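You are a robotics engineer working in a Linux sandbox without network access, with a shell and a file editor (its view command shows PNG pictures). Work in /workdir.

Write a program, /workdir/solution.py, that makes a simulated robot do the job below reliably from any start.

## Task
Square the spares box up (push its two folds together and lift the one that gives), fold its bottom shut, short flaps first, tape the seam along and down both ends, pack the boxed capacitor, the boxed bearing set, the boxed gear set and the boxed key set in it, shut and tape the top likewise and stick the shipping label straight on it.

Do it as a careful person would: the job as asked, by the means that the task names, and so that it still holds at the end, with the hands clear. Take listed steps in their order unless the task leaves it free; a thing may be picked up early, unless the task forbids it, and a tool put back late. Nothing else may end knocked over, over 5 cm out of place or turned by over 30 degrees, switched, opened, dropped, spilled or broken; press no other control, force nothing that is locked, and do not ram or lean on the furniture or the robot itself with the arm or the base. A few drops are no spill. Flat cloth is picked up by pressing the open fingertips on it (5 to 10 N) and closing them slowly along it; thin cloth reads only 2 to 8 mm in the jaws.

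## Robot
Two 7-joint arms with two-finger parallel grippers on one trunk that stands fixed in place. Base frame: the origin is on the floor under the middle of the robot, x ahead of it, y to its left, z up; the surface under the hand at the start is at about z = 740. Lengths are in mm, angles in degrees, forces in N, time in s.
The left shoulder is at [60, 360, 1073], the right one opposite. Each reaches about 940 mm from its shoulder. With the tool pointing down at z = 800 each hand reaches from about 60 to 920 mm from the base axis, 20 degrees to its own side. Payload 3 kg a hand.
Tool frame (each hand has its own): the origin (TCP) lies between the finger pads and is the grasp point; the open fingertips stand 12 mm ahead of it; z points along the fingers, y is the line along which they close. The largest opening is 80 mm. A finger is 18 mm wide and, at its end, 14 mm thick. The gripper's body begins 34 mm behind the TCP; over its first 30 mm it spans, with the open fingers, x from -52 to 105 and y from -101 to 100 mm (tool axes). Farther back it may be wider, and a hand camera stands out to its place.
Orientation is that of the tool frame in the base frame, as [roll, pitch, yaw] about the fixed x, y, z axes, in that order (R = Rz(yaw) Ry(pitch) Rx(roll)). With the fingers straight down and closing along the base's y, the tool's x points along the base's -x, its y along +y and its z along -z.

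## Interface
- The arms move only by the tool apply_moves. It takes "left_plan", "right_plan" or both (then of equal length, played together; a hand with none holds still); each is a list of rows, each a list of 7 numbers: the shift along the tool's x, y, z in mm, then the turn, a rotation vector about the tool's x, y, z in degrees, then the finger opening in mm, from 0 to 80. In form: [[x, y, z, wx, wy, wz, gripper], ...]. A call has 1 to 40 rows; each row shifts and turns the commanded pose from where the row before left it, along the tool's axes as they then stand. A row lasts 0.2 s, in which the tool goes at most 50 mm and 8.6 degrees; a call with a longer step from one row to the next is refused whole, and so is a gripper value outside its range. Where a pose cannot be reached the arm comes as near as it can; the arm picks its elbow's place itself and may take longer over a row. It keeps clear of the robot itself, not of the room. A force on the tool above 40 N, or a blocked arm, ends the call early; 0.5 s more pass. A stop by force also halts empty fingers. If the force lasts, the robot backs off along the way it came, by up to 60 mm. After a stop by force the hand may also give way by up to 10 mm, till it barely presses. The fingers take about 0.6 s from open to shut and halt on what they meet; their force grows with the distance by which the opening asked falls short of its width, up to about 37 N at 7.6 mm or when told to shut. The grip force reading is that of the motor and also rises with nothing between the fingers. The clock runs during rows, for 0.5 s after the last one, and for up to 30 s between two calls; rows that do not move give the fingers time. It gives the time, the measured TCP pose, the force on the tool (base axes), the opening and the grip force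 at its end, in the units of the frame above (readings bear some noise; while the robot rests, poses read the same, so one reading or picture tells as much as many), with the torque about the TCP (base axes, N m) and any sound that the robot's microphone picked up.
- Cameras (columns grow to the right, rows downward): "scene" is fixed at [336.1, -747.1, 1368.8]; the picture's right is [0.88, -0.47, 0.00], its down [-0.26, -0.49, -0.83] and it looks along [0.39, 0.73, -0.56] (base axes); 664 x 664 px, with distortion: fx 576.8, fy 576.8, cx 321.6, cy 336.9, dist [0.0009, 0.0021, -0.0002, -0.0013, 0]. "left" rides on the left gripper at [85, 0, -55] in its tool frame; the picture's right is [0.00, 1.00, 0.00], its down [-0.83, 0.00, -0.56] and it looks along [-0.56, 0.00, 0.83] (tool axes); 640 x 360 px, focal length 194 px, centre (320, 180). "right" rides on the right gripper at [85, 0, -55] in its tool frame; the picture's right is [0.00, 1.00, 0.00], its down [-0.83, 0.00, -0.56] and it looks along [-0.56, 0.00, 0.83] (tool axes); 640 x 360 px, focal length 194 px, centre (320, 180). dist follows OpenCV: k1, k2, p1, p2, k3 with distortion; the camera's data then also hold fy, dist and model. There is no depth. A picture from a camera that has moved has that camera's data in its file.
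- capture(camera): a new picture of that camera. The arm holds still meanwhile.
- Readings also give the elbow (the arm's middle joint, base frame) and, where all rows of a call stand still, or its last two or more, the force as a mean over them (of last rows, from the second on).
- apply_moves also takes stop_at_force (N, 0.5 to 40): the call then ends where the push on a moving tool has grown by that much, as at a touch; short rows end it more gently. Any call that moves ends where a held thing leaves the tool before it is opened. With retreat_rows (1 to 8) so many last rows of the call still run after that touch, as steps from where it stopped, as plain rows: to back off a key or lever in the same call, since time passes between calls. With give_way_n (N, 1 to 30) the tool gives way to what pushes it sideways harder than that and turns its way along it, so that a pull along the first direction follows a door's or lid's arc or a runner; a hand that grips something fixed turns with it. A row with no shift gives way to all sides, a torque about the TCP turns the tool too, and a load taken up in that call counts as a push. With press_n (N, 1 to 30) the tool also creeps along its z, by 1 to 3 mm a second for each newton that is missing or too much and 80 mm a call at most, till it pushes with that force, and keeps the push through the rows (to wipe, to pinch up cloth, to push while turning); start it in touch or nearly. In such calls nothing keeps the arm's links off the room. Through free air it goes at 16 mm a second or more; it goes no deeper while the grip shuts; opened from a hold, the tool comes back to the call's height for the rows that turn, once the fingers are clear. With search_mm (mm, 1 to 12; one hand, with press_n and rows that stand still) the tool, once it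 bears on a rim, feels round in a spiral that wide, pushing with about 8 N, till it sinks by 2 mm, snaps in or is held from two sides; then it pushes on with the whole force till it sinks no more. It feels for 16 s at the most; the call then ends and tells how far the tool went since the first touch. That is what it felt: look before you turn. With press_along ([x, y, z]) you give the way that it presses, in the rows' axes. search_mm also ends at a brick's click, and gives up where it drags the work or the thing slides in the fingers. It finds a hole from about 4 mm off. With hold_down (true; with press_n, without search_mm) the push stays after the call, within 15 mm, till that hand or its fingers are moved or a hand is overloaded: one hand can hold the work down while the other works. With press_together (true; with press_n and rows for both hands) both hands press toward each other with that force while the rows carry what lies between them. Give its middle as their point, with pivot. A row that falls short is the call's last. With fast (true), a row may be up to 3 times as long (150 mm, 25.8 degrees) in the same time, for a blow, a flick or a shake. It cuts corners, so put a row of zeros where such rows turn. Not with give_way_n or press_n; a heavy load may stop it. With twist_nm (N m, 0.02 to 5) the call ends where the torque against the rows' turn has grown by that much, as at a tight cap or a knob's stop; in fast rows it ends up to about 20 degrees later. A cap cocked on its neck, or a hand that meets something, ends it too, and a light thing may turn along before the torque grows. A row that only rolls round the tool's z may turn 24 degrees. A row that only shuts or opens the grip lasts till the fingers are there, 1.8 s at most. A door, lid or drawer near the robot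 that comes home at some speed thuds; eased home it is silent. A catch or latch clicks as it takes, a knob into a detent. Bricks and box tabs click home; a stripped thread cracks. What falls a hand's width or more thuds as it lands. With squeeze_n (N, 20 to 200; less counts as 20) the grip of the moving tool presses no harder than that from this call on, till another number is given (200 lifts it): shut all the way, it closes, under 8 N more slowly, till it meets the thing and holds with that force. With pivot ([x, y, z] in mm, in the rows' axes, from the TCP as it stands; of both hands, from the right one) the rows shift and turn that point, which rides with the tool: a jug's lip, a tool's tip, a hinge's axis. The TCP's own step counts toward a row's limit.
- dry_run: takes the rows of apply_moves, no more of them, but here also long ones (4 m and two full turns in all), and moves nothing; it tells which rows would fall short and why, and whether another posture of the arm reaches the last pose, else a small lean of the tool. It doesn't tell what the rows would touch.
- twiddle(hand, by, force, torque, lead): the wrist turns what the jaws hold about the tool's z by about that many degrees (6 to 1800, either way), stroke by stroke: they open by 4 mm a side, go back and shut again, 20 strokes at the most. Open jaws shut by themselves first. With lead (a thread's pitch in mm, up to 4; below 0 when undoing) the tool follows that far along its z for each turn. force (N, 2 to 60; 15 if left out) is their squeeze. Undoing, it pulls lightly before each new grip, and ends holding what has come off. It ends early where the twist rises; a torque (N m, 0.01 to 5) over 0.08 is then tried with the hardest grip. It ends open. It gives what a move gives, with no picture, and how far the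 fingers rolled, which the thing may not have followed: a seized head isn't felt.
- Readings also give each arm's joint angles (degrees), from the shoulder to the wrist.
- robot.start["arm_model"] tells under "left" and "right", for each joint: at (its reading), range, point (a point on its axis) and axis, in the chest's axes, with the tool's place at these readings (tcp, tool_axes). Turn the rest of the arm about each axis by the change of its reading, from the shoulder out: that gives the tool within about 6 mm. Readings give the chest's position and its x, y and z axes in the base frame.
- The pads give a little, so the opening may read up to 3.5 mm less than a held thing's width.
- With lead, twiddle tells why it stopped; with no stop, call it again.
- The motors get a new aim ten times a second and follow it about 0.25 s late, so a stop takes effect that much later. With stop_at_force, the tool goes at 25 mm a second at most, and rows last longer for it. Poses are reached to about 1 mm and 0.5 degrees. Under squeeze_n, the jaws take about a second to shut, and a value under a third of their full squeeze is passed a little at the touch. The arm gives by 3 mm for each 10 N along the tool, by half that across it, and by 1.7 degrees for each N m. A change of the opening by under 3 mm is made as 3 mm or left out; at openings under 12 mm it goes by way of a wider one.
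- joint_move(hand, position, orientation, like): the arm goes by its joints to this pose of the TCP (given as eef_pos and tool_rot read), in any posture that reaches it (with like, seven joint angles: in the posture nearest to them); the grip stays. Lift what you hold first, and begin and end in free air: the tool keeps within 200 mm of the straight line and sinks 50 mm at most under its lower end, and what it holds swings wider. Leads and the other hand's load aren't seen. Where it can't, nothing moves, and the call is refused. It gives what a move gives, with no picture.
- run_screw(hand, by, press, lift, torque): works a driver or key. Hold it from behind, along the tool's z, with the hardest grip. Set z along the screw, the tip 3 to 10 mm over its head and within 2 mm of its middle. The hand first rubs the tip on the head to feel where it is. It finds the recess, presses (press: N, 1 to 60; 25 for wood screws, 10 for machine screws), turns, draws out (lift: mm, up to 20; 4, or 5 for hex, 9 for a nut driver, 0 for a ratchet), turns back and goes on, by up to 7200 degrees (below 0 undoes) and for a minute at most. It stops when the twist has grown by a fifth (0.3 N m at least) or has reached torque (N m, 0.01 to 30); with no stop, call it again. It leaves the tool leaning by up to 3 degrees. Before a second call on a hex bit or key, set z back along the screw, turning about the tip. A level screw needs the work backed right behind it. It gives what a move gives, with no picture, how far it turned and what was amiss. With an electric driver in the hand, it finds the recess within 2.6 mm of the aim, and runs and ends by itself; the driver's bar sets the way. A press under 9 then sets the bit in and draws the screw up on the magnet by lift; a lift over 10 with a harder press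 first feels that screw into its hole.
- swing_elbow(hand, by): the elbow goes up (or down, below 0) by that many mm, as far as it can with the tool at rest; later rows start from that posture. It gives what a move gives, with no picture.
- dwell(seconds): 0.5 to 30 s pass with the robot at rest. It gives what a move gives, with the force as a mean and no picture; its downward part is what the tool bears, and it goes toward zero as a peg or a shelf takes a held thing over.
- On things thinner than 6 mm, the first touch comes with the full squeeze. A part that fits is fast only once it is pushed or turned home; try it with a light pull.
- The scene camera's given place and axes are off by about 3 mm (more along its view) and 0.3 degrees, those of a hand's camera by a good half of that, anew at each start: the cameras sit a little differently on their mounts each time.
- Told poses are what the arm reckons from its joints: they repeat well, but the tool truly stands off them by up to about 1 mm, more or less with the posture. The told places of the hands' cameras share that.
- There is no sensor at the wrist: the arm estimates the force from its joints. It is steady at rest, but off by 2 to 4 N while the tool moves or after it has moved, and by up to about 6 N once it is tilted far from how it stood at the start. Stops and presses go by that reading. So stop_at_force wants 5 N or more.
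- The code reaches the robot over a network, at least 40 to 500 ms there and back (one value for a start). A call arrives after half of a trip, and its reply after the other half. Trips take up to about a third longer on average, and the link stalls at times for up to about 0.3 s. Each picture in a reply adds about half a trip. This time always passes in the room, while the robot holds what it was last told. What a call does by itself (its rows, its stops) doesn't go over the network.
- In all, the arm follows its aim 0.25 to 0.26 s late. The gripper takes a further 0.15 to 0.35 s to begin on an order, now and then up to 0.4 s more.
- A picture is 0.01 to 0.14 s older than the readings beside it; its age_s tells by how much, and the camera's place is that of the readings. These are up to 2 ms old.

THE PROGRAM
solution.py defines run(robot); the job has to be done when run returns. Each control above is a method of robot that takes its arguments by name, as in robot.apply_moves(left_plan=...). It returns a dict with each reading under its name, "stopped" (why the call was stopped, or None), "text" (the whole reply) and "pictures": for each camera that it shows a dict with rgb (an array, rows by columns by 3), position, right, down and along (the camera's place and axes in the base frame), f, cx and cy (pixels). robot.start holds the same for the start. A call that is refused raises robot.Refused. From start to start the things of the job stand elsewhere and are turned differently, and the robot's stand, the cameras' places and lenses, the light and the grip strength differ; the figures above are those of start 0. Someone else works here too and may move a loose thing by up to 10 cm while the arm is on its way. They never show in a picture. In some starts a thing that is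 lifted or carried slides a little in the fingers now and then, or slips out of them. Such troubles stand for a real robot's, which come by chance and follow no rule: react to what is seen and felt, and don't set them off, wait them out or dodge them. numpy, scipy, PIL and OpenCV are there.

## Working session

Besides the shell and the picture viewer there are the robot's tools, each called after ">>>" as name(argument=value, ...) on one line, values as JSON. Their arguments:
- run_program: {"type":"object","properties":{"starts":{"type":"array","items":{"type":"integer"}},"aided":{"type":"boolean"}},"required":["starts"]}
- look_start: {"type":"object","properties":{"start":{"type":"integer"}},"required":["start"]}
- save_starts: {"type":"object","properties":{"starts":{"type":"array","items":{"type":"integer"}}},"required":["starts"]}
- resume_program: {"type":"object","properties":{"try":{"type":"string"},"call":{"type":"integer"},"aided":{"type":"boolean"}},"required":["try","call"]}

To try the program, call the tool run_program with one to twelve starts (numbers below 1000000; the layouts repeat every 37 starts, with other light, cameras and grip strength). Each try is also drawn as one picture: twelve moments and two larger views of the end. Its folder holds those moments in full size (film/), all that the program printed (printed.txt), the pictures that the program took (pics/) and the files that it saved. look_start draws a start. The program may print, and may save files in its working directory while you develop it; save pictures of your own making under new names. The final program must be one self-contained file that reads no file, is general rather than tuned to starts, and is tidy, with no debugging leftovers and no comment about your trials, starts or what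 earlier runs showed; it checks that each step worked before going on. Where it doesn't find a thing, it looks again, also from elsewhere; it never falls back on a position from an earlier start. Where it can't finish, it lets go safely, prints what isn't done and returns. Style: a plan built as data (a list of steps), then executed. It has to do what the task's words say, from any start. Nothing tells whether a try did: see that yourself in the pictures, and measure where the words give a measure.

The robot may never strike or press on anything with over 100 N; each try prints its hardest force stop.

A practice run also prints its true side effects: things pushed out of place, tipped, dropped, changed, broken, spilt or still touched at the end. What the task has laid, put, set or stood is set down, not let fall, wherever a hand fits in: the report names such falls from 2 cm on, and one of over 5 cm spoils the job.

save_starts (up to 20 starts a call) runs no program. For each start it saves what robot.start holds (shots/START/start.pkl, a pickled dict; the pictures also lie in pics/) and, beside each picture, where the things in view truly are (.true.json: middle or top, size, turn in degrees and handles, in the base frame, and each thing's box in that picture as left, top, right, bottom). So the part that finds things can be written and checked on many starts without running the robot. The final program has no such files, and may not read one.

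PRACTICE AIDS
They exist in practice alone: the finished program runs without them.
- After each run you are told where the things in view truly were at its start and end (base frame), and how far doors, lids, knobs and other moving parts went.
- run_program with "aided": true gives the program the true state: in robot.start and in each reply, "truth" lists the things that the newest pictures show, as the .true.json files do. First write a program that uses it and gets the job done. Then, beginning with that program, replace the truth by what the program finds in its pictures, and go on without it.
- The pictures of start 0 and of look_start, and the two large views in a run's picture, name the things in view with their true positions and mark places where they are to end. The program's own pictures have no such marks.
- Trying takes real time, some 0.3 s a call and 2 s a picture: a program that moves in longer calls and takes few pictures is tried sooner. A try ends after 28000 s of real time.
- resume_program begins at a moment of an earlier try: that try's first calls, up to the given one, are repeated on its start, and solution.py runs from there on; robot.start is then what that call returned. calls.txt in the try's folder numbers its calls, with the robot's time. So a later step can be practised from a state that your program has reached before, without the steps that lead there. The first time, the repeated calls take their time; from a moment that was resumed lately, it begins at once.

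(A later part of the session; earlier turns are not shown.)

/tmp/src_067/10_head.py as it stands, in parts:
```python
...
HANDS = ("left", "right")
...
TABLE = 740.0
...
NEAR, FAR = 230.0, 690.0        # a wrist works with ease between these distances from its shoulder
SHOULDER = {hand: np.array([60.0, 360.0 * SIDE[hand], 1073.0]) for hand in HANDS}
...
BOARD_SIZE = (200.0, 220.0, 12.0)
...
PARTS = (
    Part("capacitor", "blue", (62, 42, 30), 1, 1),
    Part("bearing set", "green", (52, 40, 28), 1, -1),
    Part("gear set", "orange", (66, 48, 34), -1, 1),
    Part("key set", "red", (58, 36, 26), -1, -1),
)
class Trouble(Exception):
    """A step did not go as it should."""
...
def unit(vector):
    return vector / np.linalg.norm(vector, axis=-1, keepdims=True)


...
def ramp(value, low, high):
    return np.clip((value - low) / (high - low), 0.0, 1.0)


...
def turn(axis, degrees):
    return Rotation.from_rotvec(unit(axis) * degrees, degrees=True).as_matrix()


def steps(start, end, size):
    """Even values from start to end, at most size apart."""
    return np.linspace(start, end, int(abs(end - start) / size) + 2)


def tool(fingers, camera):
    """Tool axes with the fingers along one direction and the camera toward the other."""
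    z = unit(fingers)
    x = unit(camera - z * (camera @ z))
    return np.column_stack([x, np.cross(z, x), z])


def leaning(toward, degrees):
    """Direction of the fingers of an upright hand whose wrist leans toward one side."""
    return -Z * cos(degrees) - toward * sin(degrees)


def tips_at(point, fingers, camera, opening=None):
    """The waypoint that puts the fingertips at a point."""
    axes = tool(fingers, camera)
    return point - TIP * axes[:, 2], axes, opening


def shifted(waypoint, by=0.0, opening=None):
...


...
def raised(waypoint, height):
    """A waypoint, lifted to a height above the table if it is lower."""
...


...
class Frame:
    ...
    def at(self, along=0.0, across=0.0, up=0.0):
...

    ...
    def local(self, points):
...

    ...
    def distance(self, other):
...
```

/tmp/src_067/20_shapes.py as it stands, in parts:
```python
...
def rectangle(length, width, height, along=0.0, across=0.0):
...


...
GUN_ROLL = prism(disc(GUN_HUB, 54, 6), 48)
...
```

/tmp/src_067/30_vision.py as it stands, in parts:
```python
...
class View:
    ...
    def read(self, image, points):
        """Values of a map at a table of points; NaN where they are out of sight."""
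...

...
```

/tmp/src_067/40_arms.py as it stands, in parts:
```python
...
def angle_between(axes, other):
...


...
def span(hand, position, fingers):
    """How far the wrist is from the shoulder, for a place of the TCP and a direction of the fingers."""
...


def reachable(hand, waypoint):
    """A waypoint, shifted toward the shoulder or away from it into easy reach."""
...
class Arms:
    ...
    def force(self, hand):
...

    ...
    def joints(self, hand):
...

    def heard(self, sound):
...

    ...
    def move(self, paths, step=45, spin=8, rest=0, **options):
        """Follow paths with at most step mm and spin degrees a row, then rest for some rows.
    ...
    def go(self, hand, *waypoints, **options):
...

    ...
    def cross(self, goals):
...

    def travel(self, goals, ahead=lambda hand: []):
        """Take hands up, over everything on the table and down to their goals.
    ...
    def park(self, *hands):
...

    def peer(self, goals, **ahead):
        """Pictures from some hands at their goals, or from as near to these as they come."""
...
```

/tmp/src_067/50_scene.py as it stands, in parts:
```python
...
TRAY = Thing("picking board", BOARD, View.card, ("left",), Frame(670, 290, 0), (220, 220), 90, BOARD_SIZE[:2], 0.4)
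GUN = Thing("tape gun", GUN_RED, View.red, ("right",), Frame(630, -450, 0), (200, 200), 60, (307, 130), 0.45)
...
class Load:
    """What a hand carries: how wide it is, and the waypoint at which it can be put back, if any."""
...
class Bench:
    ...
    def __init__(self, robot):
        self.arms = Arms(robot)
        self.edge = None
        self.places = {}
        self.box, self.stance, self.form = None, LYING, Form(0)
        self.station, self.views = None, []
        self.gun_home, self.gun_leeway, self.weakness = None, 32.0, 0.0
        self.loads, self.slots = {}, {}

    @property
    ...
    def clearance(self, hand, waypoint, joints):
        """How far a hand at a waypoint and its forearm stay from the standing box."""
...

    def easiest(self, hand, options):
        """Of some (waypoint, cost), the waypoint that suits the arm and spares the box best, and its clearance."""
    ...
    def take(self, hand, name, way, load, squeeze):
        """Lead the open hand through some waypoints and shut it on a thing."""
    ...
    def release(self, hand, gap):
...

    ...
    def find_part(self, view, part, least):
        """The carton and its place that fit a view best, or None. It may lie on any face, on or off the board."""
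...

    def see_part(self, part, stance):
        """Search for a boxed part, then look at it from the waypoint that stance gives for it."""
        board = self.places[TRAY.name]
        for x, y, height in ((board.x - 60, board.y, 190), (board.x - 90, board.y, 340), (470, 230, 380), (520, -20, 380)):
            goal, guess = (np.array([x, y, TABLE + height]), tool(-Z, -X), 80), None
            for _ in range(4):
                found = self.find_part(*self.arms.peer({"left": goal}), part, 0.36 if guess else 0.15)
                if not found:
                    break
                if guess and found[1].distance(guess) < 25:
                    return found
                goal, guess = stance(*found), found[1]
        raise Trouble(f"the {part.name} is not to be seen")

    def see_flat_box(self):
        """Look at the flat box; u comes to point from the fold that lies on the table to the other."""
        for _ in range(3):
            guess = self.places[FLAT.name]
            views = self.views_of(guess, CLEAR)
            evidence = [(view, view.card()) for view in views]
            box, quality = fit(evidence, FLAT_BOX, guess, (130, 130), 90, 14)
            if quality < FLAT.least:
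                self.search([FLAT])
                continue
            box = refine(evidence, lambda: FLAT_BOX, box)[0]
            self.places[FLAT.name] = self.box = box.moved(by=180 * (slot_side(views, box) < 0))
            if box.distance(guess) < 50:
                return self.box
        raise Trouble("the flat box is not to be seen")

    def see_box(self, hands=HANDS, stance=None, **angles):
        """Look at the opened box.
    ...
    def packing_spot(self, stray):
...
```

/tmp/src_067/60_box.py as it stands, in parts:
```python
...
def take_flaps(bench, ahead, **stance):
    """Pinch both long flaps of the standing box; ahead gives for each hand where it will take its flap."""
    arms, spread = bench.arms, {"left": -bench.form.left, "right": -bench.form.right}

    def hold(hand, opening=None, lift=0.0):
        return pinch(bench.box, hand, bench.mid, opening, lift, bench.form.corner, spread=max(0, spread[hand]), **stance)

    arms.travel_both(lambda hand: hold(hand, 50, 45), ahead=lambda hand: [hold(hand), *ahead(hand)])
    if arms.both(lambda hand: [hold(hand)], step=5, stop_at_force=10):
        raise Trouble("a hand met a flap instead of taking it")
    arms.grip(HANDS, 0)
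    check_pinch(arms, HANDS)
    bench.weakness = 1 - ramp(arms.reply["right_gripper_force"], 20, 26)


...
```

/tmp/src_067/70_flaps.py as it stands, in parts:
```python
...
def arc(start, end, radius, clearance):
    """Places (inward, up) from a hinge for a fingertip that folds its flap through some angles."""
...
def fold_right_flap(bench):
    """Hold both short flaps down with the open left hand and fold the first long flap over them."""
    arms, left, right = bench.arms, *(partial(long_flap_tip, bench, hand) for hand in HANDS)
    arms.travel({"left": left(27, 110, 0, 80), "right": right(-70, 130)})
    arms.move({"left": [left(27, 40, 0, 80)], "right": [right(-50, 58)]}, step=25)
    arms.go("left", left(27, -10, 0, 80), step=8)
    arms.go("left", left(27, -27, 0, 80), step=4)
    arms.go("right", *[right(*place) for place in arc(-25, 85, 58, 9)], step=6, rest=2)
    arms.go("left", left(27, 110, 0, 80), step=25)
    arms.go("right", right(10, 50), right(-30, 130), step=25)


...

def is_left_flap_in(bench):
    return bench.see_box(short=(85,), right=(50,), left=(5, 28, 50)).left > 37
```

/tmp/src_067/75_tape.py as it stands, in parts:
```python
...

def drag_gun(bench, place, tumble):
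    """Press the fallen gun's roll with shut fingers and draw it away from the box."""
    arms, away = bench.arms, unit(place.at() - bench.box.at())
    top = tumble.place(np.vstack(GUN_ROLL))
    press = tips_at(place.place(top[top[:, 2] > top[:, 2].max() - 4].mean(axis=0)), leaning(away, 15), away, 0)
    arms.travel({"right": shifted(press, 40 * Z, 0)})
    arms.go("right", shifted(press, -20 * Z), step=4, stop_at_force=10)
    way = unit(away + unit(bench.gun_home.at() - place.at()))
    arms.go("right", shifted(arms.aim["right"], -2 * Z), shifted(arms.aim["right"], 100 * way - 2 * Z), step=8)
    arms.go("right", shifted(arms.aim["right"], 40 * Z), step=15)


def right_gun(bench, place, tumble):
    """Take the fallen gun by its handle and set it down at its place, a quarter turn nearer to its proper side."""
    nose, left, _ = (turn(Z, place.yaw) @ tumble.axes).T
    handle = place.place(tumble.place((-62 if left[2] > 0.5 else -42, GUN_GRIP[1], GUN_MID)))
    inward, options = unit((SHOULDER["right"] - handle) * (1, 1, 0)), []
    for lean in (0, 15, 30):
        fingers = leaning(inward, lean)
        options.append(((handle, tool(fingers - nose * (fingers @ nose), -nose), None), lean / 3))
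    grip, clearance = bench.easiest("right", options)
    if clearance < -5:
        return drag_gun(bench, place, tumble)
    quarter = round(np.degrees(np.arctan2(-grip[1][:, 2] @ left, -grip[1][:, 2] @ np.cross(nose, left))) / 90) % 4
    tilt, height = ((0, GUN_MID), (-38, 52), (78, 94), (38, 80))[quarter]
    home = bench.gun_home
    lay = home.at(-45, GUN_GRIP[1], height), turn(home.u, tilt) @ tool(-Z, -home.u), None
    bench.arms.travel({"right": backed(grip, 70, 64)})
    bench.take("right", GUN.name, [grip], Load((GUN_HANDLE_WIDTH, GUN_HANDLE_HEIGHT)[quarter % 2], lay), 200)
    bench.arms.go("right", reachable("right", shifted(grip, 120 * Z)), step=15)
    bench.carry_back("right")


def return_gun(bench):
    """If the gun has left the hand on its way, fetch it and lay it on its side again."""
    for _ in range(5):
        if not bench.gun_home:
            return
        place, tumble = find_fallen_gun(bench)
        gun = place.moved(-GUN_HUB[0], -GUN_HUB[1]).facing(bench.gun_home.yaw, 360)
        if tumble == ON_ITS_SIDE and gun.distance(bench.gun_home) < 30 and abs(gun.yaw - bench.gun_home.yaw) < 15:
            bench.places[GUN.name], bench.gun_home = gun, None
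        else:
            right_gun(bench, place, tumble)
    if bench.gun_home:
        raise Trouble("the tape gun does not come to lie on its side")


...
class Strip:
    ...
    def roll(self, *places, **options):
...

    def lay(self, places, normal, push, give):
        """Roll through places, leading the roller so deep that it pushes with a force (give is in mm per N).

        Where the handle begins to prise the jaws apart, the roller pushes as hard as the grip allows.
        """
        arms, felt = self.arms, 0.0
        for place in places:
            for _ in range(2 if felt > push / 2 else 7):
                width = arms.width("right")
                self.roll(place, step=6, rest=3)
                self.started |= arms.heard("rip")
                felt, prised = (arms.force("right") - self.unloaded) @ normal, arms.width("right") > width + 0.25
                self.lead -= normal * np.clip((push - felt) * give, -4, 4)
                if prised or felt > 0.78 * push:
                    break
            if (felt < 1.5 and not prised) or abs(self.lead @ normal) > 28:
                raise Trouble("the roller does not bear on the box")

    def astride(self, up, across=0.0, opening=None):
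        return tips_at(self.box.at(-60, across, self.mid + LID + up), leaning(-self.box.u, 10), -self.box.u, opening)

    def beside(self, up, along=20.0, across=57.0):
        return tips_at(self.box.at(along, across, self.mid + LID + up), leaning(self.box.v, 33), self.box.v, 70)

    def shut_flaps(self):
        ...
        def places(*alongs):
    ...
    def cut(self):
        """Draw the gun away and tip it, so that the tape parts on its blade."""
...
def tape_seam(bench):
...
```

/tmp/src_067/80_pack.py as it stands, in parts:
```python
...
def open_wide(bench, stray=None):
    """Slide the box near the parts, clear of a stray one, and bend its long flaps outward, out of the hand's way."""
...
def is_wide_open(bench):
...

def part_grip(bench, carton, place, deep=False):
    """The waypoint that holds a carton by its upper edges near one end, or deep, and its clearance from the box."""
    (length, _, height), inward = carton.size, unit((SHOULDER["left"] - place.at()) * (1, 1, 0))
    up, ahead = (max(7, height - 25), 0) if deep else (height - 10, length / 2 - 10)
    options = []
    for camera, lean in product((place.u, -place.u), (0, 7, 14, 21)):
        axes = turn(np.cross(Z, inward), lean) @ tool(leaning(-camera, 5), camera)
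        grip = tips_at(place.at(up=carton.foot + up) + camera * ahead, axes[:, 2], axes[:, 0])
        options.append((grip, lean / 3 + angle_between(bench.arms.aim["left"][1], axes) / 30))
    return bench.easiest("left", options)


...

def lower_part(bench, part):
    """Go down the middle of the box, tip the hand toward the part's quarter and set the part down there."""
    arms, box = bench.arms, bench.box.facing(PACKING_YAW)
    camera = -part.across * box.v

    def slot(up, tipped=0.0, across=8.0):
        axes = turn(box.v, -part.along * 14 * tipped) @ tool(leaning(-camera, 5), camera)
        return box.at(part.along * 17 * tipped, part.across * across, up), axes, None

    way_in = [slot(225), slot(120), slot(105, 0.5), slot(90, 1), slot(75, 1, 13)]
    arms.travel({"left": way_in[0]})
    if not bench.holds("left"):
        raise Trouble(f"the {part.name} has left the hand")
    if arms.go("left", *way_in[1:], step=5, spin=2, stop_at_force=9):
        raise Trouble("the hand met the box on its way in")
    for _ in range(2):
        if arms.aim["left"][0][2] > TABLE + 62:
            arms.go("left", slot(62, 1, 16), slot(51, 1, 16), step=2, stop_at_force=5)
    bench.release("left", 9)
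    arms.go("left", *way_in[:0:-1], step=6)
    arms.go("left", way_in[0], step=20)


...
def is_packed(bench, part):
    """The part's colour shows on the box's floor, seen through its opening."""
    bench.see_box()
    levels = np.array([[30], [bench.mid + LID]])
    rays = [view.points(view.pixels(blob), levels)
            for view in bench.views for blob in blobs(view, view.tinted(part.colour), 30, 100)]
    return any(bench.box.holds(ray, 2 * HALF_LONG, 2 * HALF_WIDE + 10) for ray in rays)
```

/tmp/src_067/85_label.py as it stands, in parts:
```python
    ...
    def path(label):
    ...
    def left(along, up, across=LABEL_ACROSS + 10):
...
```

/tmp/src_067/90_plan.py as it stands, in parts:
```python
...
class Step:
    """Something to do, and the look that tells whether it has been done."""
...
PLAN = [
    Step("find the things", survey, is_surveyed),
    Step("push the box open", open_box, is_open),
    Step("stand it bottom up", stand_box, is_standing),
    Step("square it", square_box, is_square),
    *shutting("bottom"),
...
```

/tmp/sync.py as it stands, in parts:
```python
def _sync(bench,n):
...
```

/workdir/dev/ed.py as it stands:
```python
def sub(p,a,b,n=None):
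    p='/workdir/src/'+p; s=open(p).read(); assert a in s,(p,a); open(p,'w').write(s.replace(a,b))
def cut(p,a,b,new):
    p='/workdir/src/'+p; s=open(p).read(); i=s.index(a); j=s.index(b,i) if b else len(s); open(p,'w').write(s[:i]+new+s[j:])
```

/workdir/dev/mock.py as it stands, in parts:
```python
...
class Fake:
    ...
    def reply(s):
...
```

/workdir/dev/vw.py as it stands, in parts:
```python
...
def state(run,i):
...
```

```bash
cd /workdir && PYTHONPATH=dev python3 - <<'E'
from ed import *
# --- tape: listen for the rip
cut('75_tape.py','    def lay(self','    def astride','''    def lay(self, places, normal, push, give):
        """Roll through places, leading the roller so deep that it pushes with a force (give is in mm per N).

        Where the handle begins to prise the jaws apart, the roller pushes as hard as the grip allows.
        Tape is heard to come off the roll at every second place at least; where it is not, the push is raised.
        """
        arms, felt, silent = self.arms, 0.0, 1
        for place in places:
            silent += 1
            for _ in range(7 if felt < push / 2 else 2 if silent < 2 else 4):
                width = arms.width("right")
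                self.roll(place, step=6, rest=3)
                if arms.heard("rip"):
                    self.started, silent = True, 0
                felt, prised = (arms.force("right") - self.unloaded) @ normal, arms.width("right") > width + 0.25
                firm = prised or felt > 0.78 * push
                push += 0.8 * (silent > 1 and firm and not prised)
                self.lead -= normal * np.clip((push - felt) * give, -4, 4)
                if firm and silent < 2:
                    break
            if (felt < 1.5 and not prised) or abs(self.lead @ normal) > 28:
                raise Trouble("the roller does not bear on the box")

''')
sub('60_box.py','ramp(arms.reply["right_gripper_force"], 20, 26)','ramp(arms.reply["right_gripper_force"], 22, 28)')
# --- left flap: right hand leans out
cut('70_flaps.py','''    arms, left, right = bench.arms, *(partial(long_flap_tip, bench, hand) for hand in HANDS)
    arms.travel({"left": left(-70, 130), "right": right(35''','def is_left_flap_in','''    arms, left = bench.arms, partial(long_flap_tip, bench, "left")
    right = partial(long_flap_tip, bench, "right", lean=10)
    arms.travel({"left": left(-70, 130), "right": right(35, 110)})
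    arms.move({"left": [left(-50, 58), left(-25, 15)], "right": [right(35, 80), right(35, 60)]}, step=25)
    arms.go("left", left(-12, 8), step=6)
    arms.go("right", right(35, 12), step=8)
    arms.go("right", right(35, -3), step=3, rest=2)
    arms.go("left", left(-25, 30), *[left(*place) for place in arc(-10, 85, 58, 9)], left(50, 8), step=6, rest=10)
    arms.move({"left": [left(10, 50), left(-30, 130)], "right": [right(20, 60), right(-30, 130)]}, step=25)


''')
# --- parts
sub('50_scene.py','''        self.loads, self.slots = {}, {}
''','''        self.loads, self.neighbours, self.handled, self.stowed = {}, [], set(), set()
''')
cut('50_scene.py','    def see_part','    def see_flat_box','''    def see_part(self, part, stance):
        """Search for a boxed part, then look at it and its neighbours from the waypoint that stance gives for it.

        One that is nowhere on the table may have slipped into the box.
        """
        board, others = self.places[TRAY.name], [other for other in PARTS if other not in self.stowed | {part}]
        self.stowed.discard(part)
        for x, y, height in ((board.x - 60, board.y, 190), (board.x - 90, board.y, 340), (470, 230, 380), (520, -20, 380)):
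            goal, guess = (np.array([x, y, TABLE + height]), tool(-Z, -X), 80), None
            for _ in range(4):
                view, = self.arms.peer({"left": goal})
                found = self.find_part(view, part, 0.36 if guess else 0.15)
                if not found:
                    break
                self.neighbours = list(filter(None, (self.find_part(view, other, 0.25) for other in others)))
                if guess and found[1].distance(guess) < 25:
                    return found
                goal, guess = stance(*found), found[1]
        self.stowed.add(part)
        raise Trouble(f"the {part.name} is not to be seen")

    def room(self, points):
        """How far some points stay from the neighbours of the part that was seen last, as seen from above."""
        return min((np.linalg.norm(np.maximum(2 * np.abs(place.local(point)[:2]) - carton.size[:2], 0)) / 2
                    for point in points for carton, place in self.neighbours), default=np.inf)

''')
cut('80_pack.py','def part_grip','def lower_part','''def crowding(bench, grip):
    """By how much the open fingers at a waypoint come too near to the neighbouring parts."""
    position, axes, opening = grip
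    return max(0.0, 12 - bench.room([position + side * (opening / 2 + 7) * axes[:, 1] for side in (-1, 1)]))


def part_grip(bench, carton, place, deep):
    """The waypoint that holds a carton by its upper edges near one end, or deep, and its clearance from the box."""
    (length, width, height), inward = carton.size, unit((SHOULDER["left"] - place.at()) * (1, 1, 0))
    end = length / 2 - 10
    holds = [(place.u, end, width + 24, 0)]
    if deep:
        holds = [(place.u, 0, width + 34, 0), (place.u, end, width + 24, 8), (place.v, 0, length + 24, 6)]
    options = []
    for (heading, ahead, opening, cost), side, lean in product(holds, (1, -1), (0, 7, 14, 21)):
        axes = turn(np.cross(Z, inward), lean) @ tool(leaning(-side * heading, 5), side * heading)
        tips = place.at(up=carton.foot + (max(7, height - 25) if deep else height - 10)) + side * heading * ahead
        grip = tips_at(tips, axes[:, 2], axes[:, 0], min(80, opening))
        options.append((grip, cost + lean / 3 + angle_between(bench.arms.aim["left"][1], axes) / 30 + 3 * crowding(bench, grip)))
    return bench.easiest("left", options)


def reach_part(bench, part, deep):
    """Find a part and bring the open hand over it. If the box is in the way, it is first slid aside.

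    Returns the carton, its place and the waypoint of the grip.
    """
    arms = bench.arms

    def stance(carton, place):
        if part_grip(bench, carton, place, deep)[1] < -8 and bench.packing_spot(place).distance(bench.box) > 20:
            open_wide(bench, place)
            is_wide_open(bench)
            arms.park("right")
        return shifted(part_grip(bench, carton, place, deep)[0], (135 if deep else 120) * Z, 80)

    carton, place = bench.see_part(part, stance)
    grip, _ = part_grip(bench, carton, place, deep)
    if angle_between(arms.aim["left"][1], grip[1]) > 40:
        arms.travel({"left": shifted(grip, 120 * Z)})
    arms.go("left", shifted(grip, (45 if deep else 35) * Z, grip[2]), step=25)
    return carton, place, shifted(grip)


def fetch_part(bench, part):
    """A part that could not be packed may lie askew or hemmed in: take it deep and set it down flat on the board."""
    arms, board = bench.arms, bench.places[TRAY.name]
    carton, place, grip = reach_part(bench, part, deep=True)
    slot = max(board.place(rectangle(100, 110, BOARD_SIZE[2])),
               key=lambda slot: min(bench.room([slot]), 70) - 0.1 * np.linalg.norm(slot - SHOULDER["left"]))
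    way = slot - place.at(up=carton.foot)
    arms.go("left", grip, step=3, stop_at_force=7)
    arms.grip(["left"], 0, squeeze_n=20)
    if arms.width("left") < 20:
        raise Trouble(f"the hand missed the {part.name}")
    grip, home = arms.aim["left"], shifted(arms.aim["left"], way)
    bench.loads["left"] = Load(arms.width("left") + 1, home)
    free = all(bench.clearance("left", shifted(grip, share * way + 55 * Z), arms.joints("left")) > -8
               for share in steps(0.2, 1, 0.2))
    lift = (55 if free else 220) * Z
    arms.go("left", shifted(grip, lift), shifted(home, lift), shifted(home, 15 * Z), step=12)
    arms.go("left", shifted(home, -15 * Z), step=3, stop_at_force=7)
    bench.release("left", 20)
    arms.go("left", shifted(arms.aim["left"], 70 * Z), step=20)


def take_part(bench, part):
    arms = bench.arms
    if part in bench.handled:
        fetch_part(bench, part)
    carton, _, grip = reach_part(bench, part, deep=False)
    bench.handled.add(part)
    if crowding(bench, arms.aim["left"]) > 3:
        raise Trouble(f"the {part.name} is hemmed in")
    bench.take("left", part.name, [grip], Load(carton.size[1], grip), 20)
    arms.go("left", shifted(grip, 60 * Z), step=15)


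''')
sub('80_pack.py','''    bench.release("left", 9)
''','''    bench.release("left", 9)
    bench.stowed.add(part)
''')
sub('80_pack.py','''    """The part's colour shows on the box's floor, seen through its opening."""
    bench.see_box()
''','''    """The part is no longer outside, and its colour shows on the box's floor, seen through its opening."""
    bench.see_box()
''')
sub('80_pack.py','''    return any(bench.box.holds(ray''','''    return part in bench.stowed and any(bench.box.holds(ray''')
E
cat > /tmp/a.py <<'E'
exec(open('/workdir/dev/vw.py').read())
import time
np.set_printoptions(precision=1,suppress=True)
b=state('067_start19',12); b.__dict__.pop('slots',0)
for n in (206,208):
    v=view('067_start19',n); t=time.time()
    c,p=b.find_part(v,PARTS[0],.15); b.neighbours=list(filter(None,(b.find_part(v,o,.25) for o in PARTS[1:]))); print(time.time()-t,np.round(astuple(p)),[np.round(astuple(q)) for _,q in b.neighbours])
    for deep in (0,1):
        t=time.time(); g,cl=part_grip(b,c,p,deep); print(deep,p.local(g[0]),g[1][:,0],g[2],round(cl),crowding(b,g),round(time.time()-t,1))
E
OMP_NUM_THREADS=1 python3 /tmp/a.py
```

```text
1.6510698795318604 [693. 384. -35.] [array([658., 462., -30.]), array([683., 316., 140.]), array([595., 367., -23.])]
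0 [-20.  -0.  44.] [-0.8  0.6  0.1] 66 100 0.0 0.1
1 [ 0. -1. 31.] [0.6 0.8 0.1] 80 93 0.0 0.3
1.7149994373321533 [692. 384. -36.] [array([657., 462., -30.]), array([682., 317., 140.]), array([594., 367., -25.])]
0 [-20.  -0.  44.] [-0.8  0.6  0.1] 66 99 0.0 0.1
1 [-0. -1. 31.] [0.6 0.8 0.1] 80 92 0.0 0.3
```

```bash
cd /workdir && cat /tmp/sync.py /tmp/e2.py; PYTHONPATH=dev python3 - <<'E'
from ed import *
sub('50_scene.py','''                self.neighbours = list(filter(None, (self.find_part(view, other, 0.25) for other in others)))
''','''                self.neighbours = [neighbour for neighbour in (self.find_part(view, other, 0.25) for other in others)
                                   if neighbour and neighbour[1].distance(found[1]) > 25]
''')
cut('80_pack.py','def take_part','    bench.take(','''def take_part(bench, part):
    arms, again = bench.arms, part in bench.handled
    if again:
        fetch_part(bench, part)
    carton, _, grip = reach_part(bench, part, deep=False)
    bench.handled.add(part)
    if crowding(bench, arms.aim["left"]) > 3 and not again:
        raise Trouble(f"the {part.name} is hemmed in")
''')
cut('75_tape.py','def drag_gun','def right_gun','''def drag_gun(bench, place, tumble, cramped):
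    """Press the fallen gun's roll with shut fingers and draw it homeward; also off the box, if it is cramped by that."""
    arms, away = bench.arms, unit(place.at() - bench.box.at())
    roll, inward = place.place(tumble.place(np.vstack(GUN_ROLL))), unit((SHOULDER["right"] - place.at()) * (1, 1, 0))
    top = roll[roll[:, 2] > roll[:, 2].max() - 4]
    middle, rim = top.mean(axis=0), top[np.argmax(top @ inward)]
    press, _ = bench.easiest("right", [(tips_at(middle, leaning(away, 15), away), 0),
                                       (tips_at((middle + 2 * rim) / 3, leaning(inward, 45), -inward), 3)])
    arms.travel({"right": reachable("right", shifted(press, 40 * Z, 0))})
    arms.go("right", shifted(press, 20 * Z), shifted(press, -20 * Z), step=4, stop_at_force=10)
    way = unit(cramped * away + unit(bench.gun_home.at() - place.at()))
    arms.go("right", shifted(arms.aim["right"], -2 * Z), shifted(arms.aim["right"], 120 * way - 2 * Z), step=8)
    arms.go("right", shifted(arms.aim["right"], 40 * Z), step=15)


''')
sub('75_tape.py','''    if clearance < -5:
        return drag_gun(bench, place, tumble)
''','''    if clearance < -5 or span("right", grip[0], grip[1][:, 2]) > FAR + 15:
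        return drag_gun(bench, place, tumble, clearance < -5)
''')
sub('75_tape.py','''    for _ in range(5):
        if not bench.gun_home:''','''    for _ in range(8):
        if not bench.gun_home:''')
E
```

```text
def _sync(bench,n):
    a=bench.arms; a.reply=_ROBOT._r.start; a.aim={h:(*a.pose(h),a.width(h)) for h in HANDS}; _ROBOT.n=n
    if not getattr(bench,'station',None): bench.station=bench.spot(True)
_ffg=find_fallen_gun
def find_fallen_gun(bench):
    place,tumble=_ffg(bench); t=_T.get('red tape gun',{})
    print(f"  @{_ROBOT.n} est",np.round(astuple(place)),np.round(astuple(tumble)),place.place(tumble.place((-93,-18,29))),'true',t.get('handles'),t.get('yaw'),t.get('tilt'))
    return place,tumble
def _sync(bench,n):
    a=bench.arms; a.reply=_ROBOT._r.start; a.aim={h:(*a.pose(h),a.width(h)) for h in HANDS}; _ROBOT.n=n
    if not getattr(bench,'station',None): bench.station=bench.spot(True)
_ffg=find_fallen_gun
def find_fallen_gun(bench):
    place,tumble=_ffg(bench); t=_T.get('red tape gun',{})
    print(f"  @{_ROBOT.n} est",np.round(astuple(place)),np.round(astuple(tumble)),place.place(tumble.place((-93,-18,29))),'true',t.get('handles'),t.get('yaw'),t.get('tilt'))
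    return place,tumble
_first=[1]
def _exp(bench):
    if _first:
        _first.clear(); _sync(bench,163); raise Trouble('dropped')
    tape_seam(bench)
PLAN[8]=Step('exp',_exp,is_taped)
```

```bash
cd /workdir && cp /tmp/sync.py dev/sync.py && cat dev/sync.py > /tmp/e.py && cat >> /tmp/e.py <<'E'
_first=[1]
def _exp(bench):
    if _first:
        _first.clear(); _sync(bench,436); bench.gun_home=bench.places[GUN.name]
    tape_seam(bench)
PLAN[21]=Step('exp',_exp,is_taped)
E
dev/build.sh dev 99 5 067_start22 21 /tmp/e.py
```

```text
resume 067_start22 call 335
```

>>> resume_program(try="067_start22", call=436, aided=true)

```text
start 22: the program ran to its end; ended at 1126 s after 81 calls; force stops 0; side effects: none; picture: runs/068_start22/film.png
truly, at the start (base frame, mm): spares box middle [649.0, -137.0, 742.0], turned -106.0 degrees; boxed capacitor middle [719.0, 281.0, 767.0], turned 178.0 degrees; spares box inside top [606.0, -125.0, 818.0], turned -106.0 degrees; boxed bearing set middle [617.0, 285.0, 766.0], turned -177.0 degrees; boxed gear set middle [719.0, 176.0, 769.0], turned 173.0 degrees; boxed key set middle [617.0, 169.0, 765.0], turned -170.0 degrees; shipping label middle [849.0, -395.0, 815.0], turned -90.0 degrees; spares box back bottom flap middle [523.0, -257.0, 751.0], turned to 0.0 degrees (shut 90.0, open 0.0); spares box back wall middle [608.0, -281.0, 751.0], turned to 178.0 degrees (shut 90.0, open 0.0); spares box right bottom flap middle [517.0, -292.0, 744.0], turned to -0.0 degrees (shut 90.0, open 0.0); spares box front bottom flap middle [564.0, -113.0, 742.0], turned to 0.0 degrees (shut 90.0, open 0.0); spares box left bottom flap middle [577.0, -80.0, 748.0], turned to 0.0 degrees (shut 90.0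, open 0.0); spares box back top flap middle [694.0, -305.0, 751.0], turned to 0.0 degrees (shut 90.0, open 0.0); spares box left wall middle [659.0, -103.0, 748.0], turned to 2.0 degrees (shut 90.0, open 0.0); picking board middle [670.0, 225.0, 746.0], turned -179.0 degrees; spares box front top flap middle [735.0, -161.0, 742.0], turned to 0.0 degrees (shut 90.0, open 0.0)
truly, at the end (base frame, mm): spares box middle [624.0, -111.0, 792.0], turned -176.0 degrees; shipping label middle [849.0, -395.0, 815.0], turned -90.0 degrees; spares box left top flap middle [692.0, -29.0, 839.0], turned to 90.0 degrees (shut 90.0, open 0.0); spares box left wall middle [730.0, -26.0, 792.0], turned to 89.9 degrees (shut 90.0, open 0.0); spares box front top flap middle [621.0, -73.0, 843.0], turned to 90.3 degrees (shut 90.0, open 0.0); spares box back top flap middle [615.0, 4.0, 843.0], turned to 90.2 degrees (shut 90.0, open 0.0); spares box back wall middle [613.0, 42.0, 792.0], turned to 90.1 degrees (shut 90.0, open 0.0); spares box right top flap middle [545.0, -40.0, 839.0], turned to 90.0 degrees (shut 90.0, open 0.0); red tape gun middle [947.0, 7.0, 769.0], turned -134.0 degrees; spares box right wall middle [507.0, -43.0, 792.0], turned to 89.9 degrees (shut 90.0, open 0.0); picking board middle [670.0, 225.0, 746.0], turned -179.0 degrees; packing leaflet middle [1100.0, -194.0, 873.0], turned -91.0 degrees; label feeder middle [875.0, -395.0, 777.0], turned -90.0 degrees
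truly, parts that move: spares box back bottom flap turns from 90 (shut) to 0 (open) degrees: 0 at the start, -7.2 to 90.3 on the way, 90 at the end; spares box back wall turns from 90 (shut) to 0 (open) degrees: 178 at the start, 45 to 178 on the way, 90.1 at the end; spares box right bottom flap turns from 90 (shut) to 0 (open) degrees: -0 at the start, -1.3 to 114.5 on the way, 89.7 at the end; spares box front bottom flap turns from 90 (shut) to 0 (open) degrees: 0 at the start, -0.5 to 90.3 on the way, 90 at the end; spares box left bottom flap turns from 90 (shut) to 0 (open) degrees: 0 at the start, -1.8 to 115 on the way, 89.7 at the end; spares box back top flap turns from 90 (shut) to 0 (open) degrees: 0 at the start, -61.4 to 90.3 on the way, 90.2 at the end; spares box left wall turns from 90 (shut) to 0 (open) degrees: 2 at the start, 2 to 135 on the way, 89.9 at the end; spares box front top flap turns from 90 (shut) to 0 (open) degrees: 0 at the start, -60.4 to 90.3 on the way, 90.3 at the end
  @448 est [929. -27. 227.] [0 0 6] [997.1  85.1 769. ] true [[1000.0, 87.0, 769.0]] -134.0 0
exp: the right hand stopped (stopped in row 8 (right hand): the arm was blocked (forearm on something outside); the commanded pose is now the measured one)
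  @475 est [929. -27. 227.] [0 0 6] [997.5  85.3 769. ] true [[1000.0, 87.0, 769.0]] -134.0 0
exp: the right hand stopped (stopped in row 10 (right hand): the arm was blocked (forearm on something outside); the commanded pose is now the measured one)
  @503 est [929. -27. 227.] [0 0 6] [997.6  85.2 769. ] true [[1000.0, 87.0, 769.0]] -134.0 0
exp: the right hand stopped (stopped in row 8 (right hand): the arm was blocked (forearm on something outside); the commanded pose is now the measured one)
FAILED 21@335 exp t1126 e[-0.1 0.8 0.3] [91 90 82 78]/89.9 [90 90 90 90]
```

```bash
cd /workdir && ls runs | tail -3 && grep -v "fit " runs/068_start22/log.txt | sed -E 's/\| l [^|]*//' | cut -c1-190 | sed -n 1,30p; diff -rq src /tmp/src_067; python3 - <<'E'
import sys; sys.path.insert(0,'dev'); from layout import *
R=raw('068_start22')
for n in range(449,456):
    if n in R: print(n,R[n][1]['right_joint angles'],R[n][1]['right_elbow'],R[n][1]['right_eef_pos'],R[n][1]['right_tool_rot'])
E
```

```text
067_start3
067_start9
068_start22
== 21 exp
437 t966.2 apply_moves rise:734<travel:770<peer:791 | r [ 742.3  -48.8 1058.8] F[ 0.5 -0.7  0.5] w79.4
438 t970.8 joint_move swing:739<travel:771<peer:791 | r [ 469.9 -359.7 1149.9] F[1.3 0.1 1. ] w79.4
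439 t974.2 apply_moves cross:750<travel:772<peer:791 | r [ 470.5 -289.9 1149.6] F[ 1.  -0.8  0.9] w79.4
440 t974.2 capture look:671<peer:792<views_from:901 left
441 t974.2 capture look:671<peer:792<views_from:901 right
442 t976.5 apply_moves cross:750<travel:772<peer:791 | r [ 600.1 -369.6 1150.2] F[0.7 0.8 0. ] w79.4
443 t976.5 capture look:671<peer:792<views_from:901 left
444 t976.5 capture look:671<peer:792<views_from:901 right
445 t980.9 apply_moves cross:750<travel:772<peer:791 | r [ 778.6 -182.2 1089.9] F[ 0.5 -0.8 -0.1] w79.4
446 t980.9 capture look:671<peer:792<views_of:905 left
447 t980.9 capture look:671<peer:792<views_of:905 right
448 t984.6 apply_moves cross:750<travel:772<park:786 | r [ 778.3 -182.8 1091. ] F[-0.2 -0.1  0.9] w79.4
449 t989.6 apply_moves cross:750<travel:772<drag_gun:1465 | r [884.7 -48.  842.3] F[-0.3 -1.   0. ] w0.0
450 t991.7 apply_moves drag_gun:1466<right_gun:1482<return_gun:1503 | r [893.4 -46.7 836.8] F[ 0.4 -1.  -0.7] w0.0 STOP stopped in row 8 (right hand): the arm was blocked (forearm on somethi
      >> the right forearm leant on something, up to 44 N
      >> stopped in row 8 (right hand): the arm was blocked (forearm on something outside); the commanded pose is now the measured one
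451 t993.3 apply_moves grip:723<get_clear:1929<outcome:1948 | r [893.3 -47.2 835.6] F[0.8 0.7 0.7] w44.0
      >> the right forearm leant on something, up to 8 N
452 t995.1 apply_moves get_clear:1933<outcome:1948<attempt:1954 | r [872.8 -54.7 855.7] F[ 1.5 -0.8  0. ] w44.0
      >> the right forearm leant on something, up to 7 N
453 t996.7 apply_moves rise:734<get_clear:1934<outcome:1948 | r [ 873.7  -54.3 1058.7] F[ 1.3 -0.3 -0.7] w44.0
454 t1000.8 apply_moves cross:750<travel:772<peer:791 | r [ 579.6 -166.  1109.4] F[0.1 0.4 0.1] w80.0
455 t1000.8 capture look:671<peer:792<views_of:905 left
456 t1000.8 capture look:671<peer:792<views_of:905 right
457 t1004.2 apply_moves cross:750<travel:772<park:786 | r [ 469.1 -439.7 1101.7] F[ 0.9 -0.1 -0.1] w80.0
458 t1008.2 apply_moves cross:750<travel:772<peer:791 | r [ 469.  -439.2 1101.3] F[0.5 0.4 0.2] w80.0
459 t1008.2 capture look:671<peer:792<is_taped:1652 left
460 t1012.1 apply_moves cross:750<travel:772<park:786 | r [ 469.1 -439.3 1101.3] F[ 0.7  0.8 -0.1] w80.0
461 t1016.1 apply_moves cross:750<travel:772<peer:791 | r [757.8 -41.2 957.4] F[ 0.   0.7 -1.5] w80.0
Files src/50_scene.py and /tmp/src_067/50_scene.py differ
Files src/60_box.py and /tmp/src_067/60_box.py differ
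Files src/70_flaps.py and /tmp/src_067/70_flaps.py differ
Files src/75_tape.py and /tmp/src_067/75_tape.py differ
Files src/80_pack.py and /tmp/src_067/80_pack.py differ
449 [9.0, 71.6, 16.1, 57.1, -41.2, 9.4, -154.8] [377.1, -286.1, 1097.8] [884.7, -48.0, 842.3] [179.8, -45.0, 21.1]
450 [9.5, 75.4, 17.0, 51.5, -40.5, 10.0, -156.4] [377.0, -282.1, 1076.0] [893.4, -46.7, 836.8] [-179.9, -46.1, 20.7]
451 [9.4, 75.6, 17.3, 51.4, -40.4, 10.3, -156.7] [377.0, -283.0, 1075.3] [893.3, -47.2, 835.6] [-179.7, -45.9, 20.5]
452 [9.0, 66.2, 13.1, 64.8, -43.1, 5.5, -149.8] [375.1, -291.1, 1127.0] [872.8, -54.7, 855.7] [-179.8, -45.8, 20.5]
453 [1.3, 48.2, 27.0, 70.4, -37.9, 21.7, -158.9] [344.1, -315.9, 1229.0] [873.7, -54.3, 1058.7] [-179.8, -45.7, 20.5]
454 [5.3, -0.3, 15.2, 113.1, 0.0, 67.3, -69.5] [135.8, -331.0, 1389.2] [579.6, -166.0, 1109.4] [179.9, -0.1, -90.1]
```

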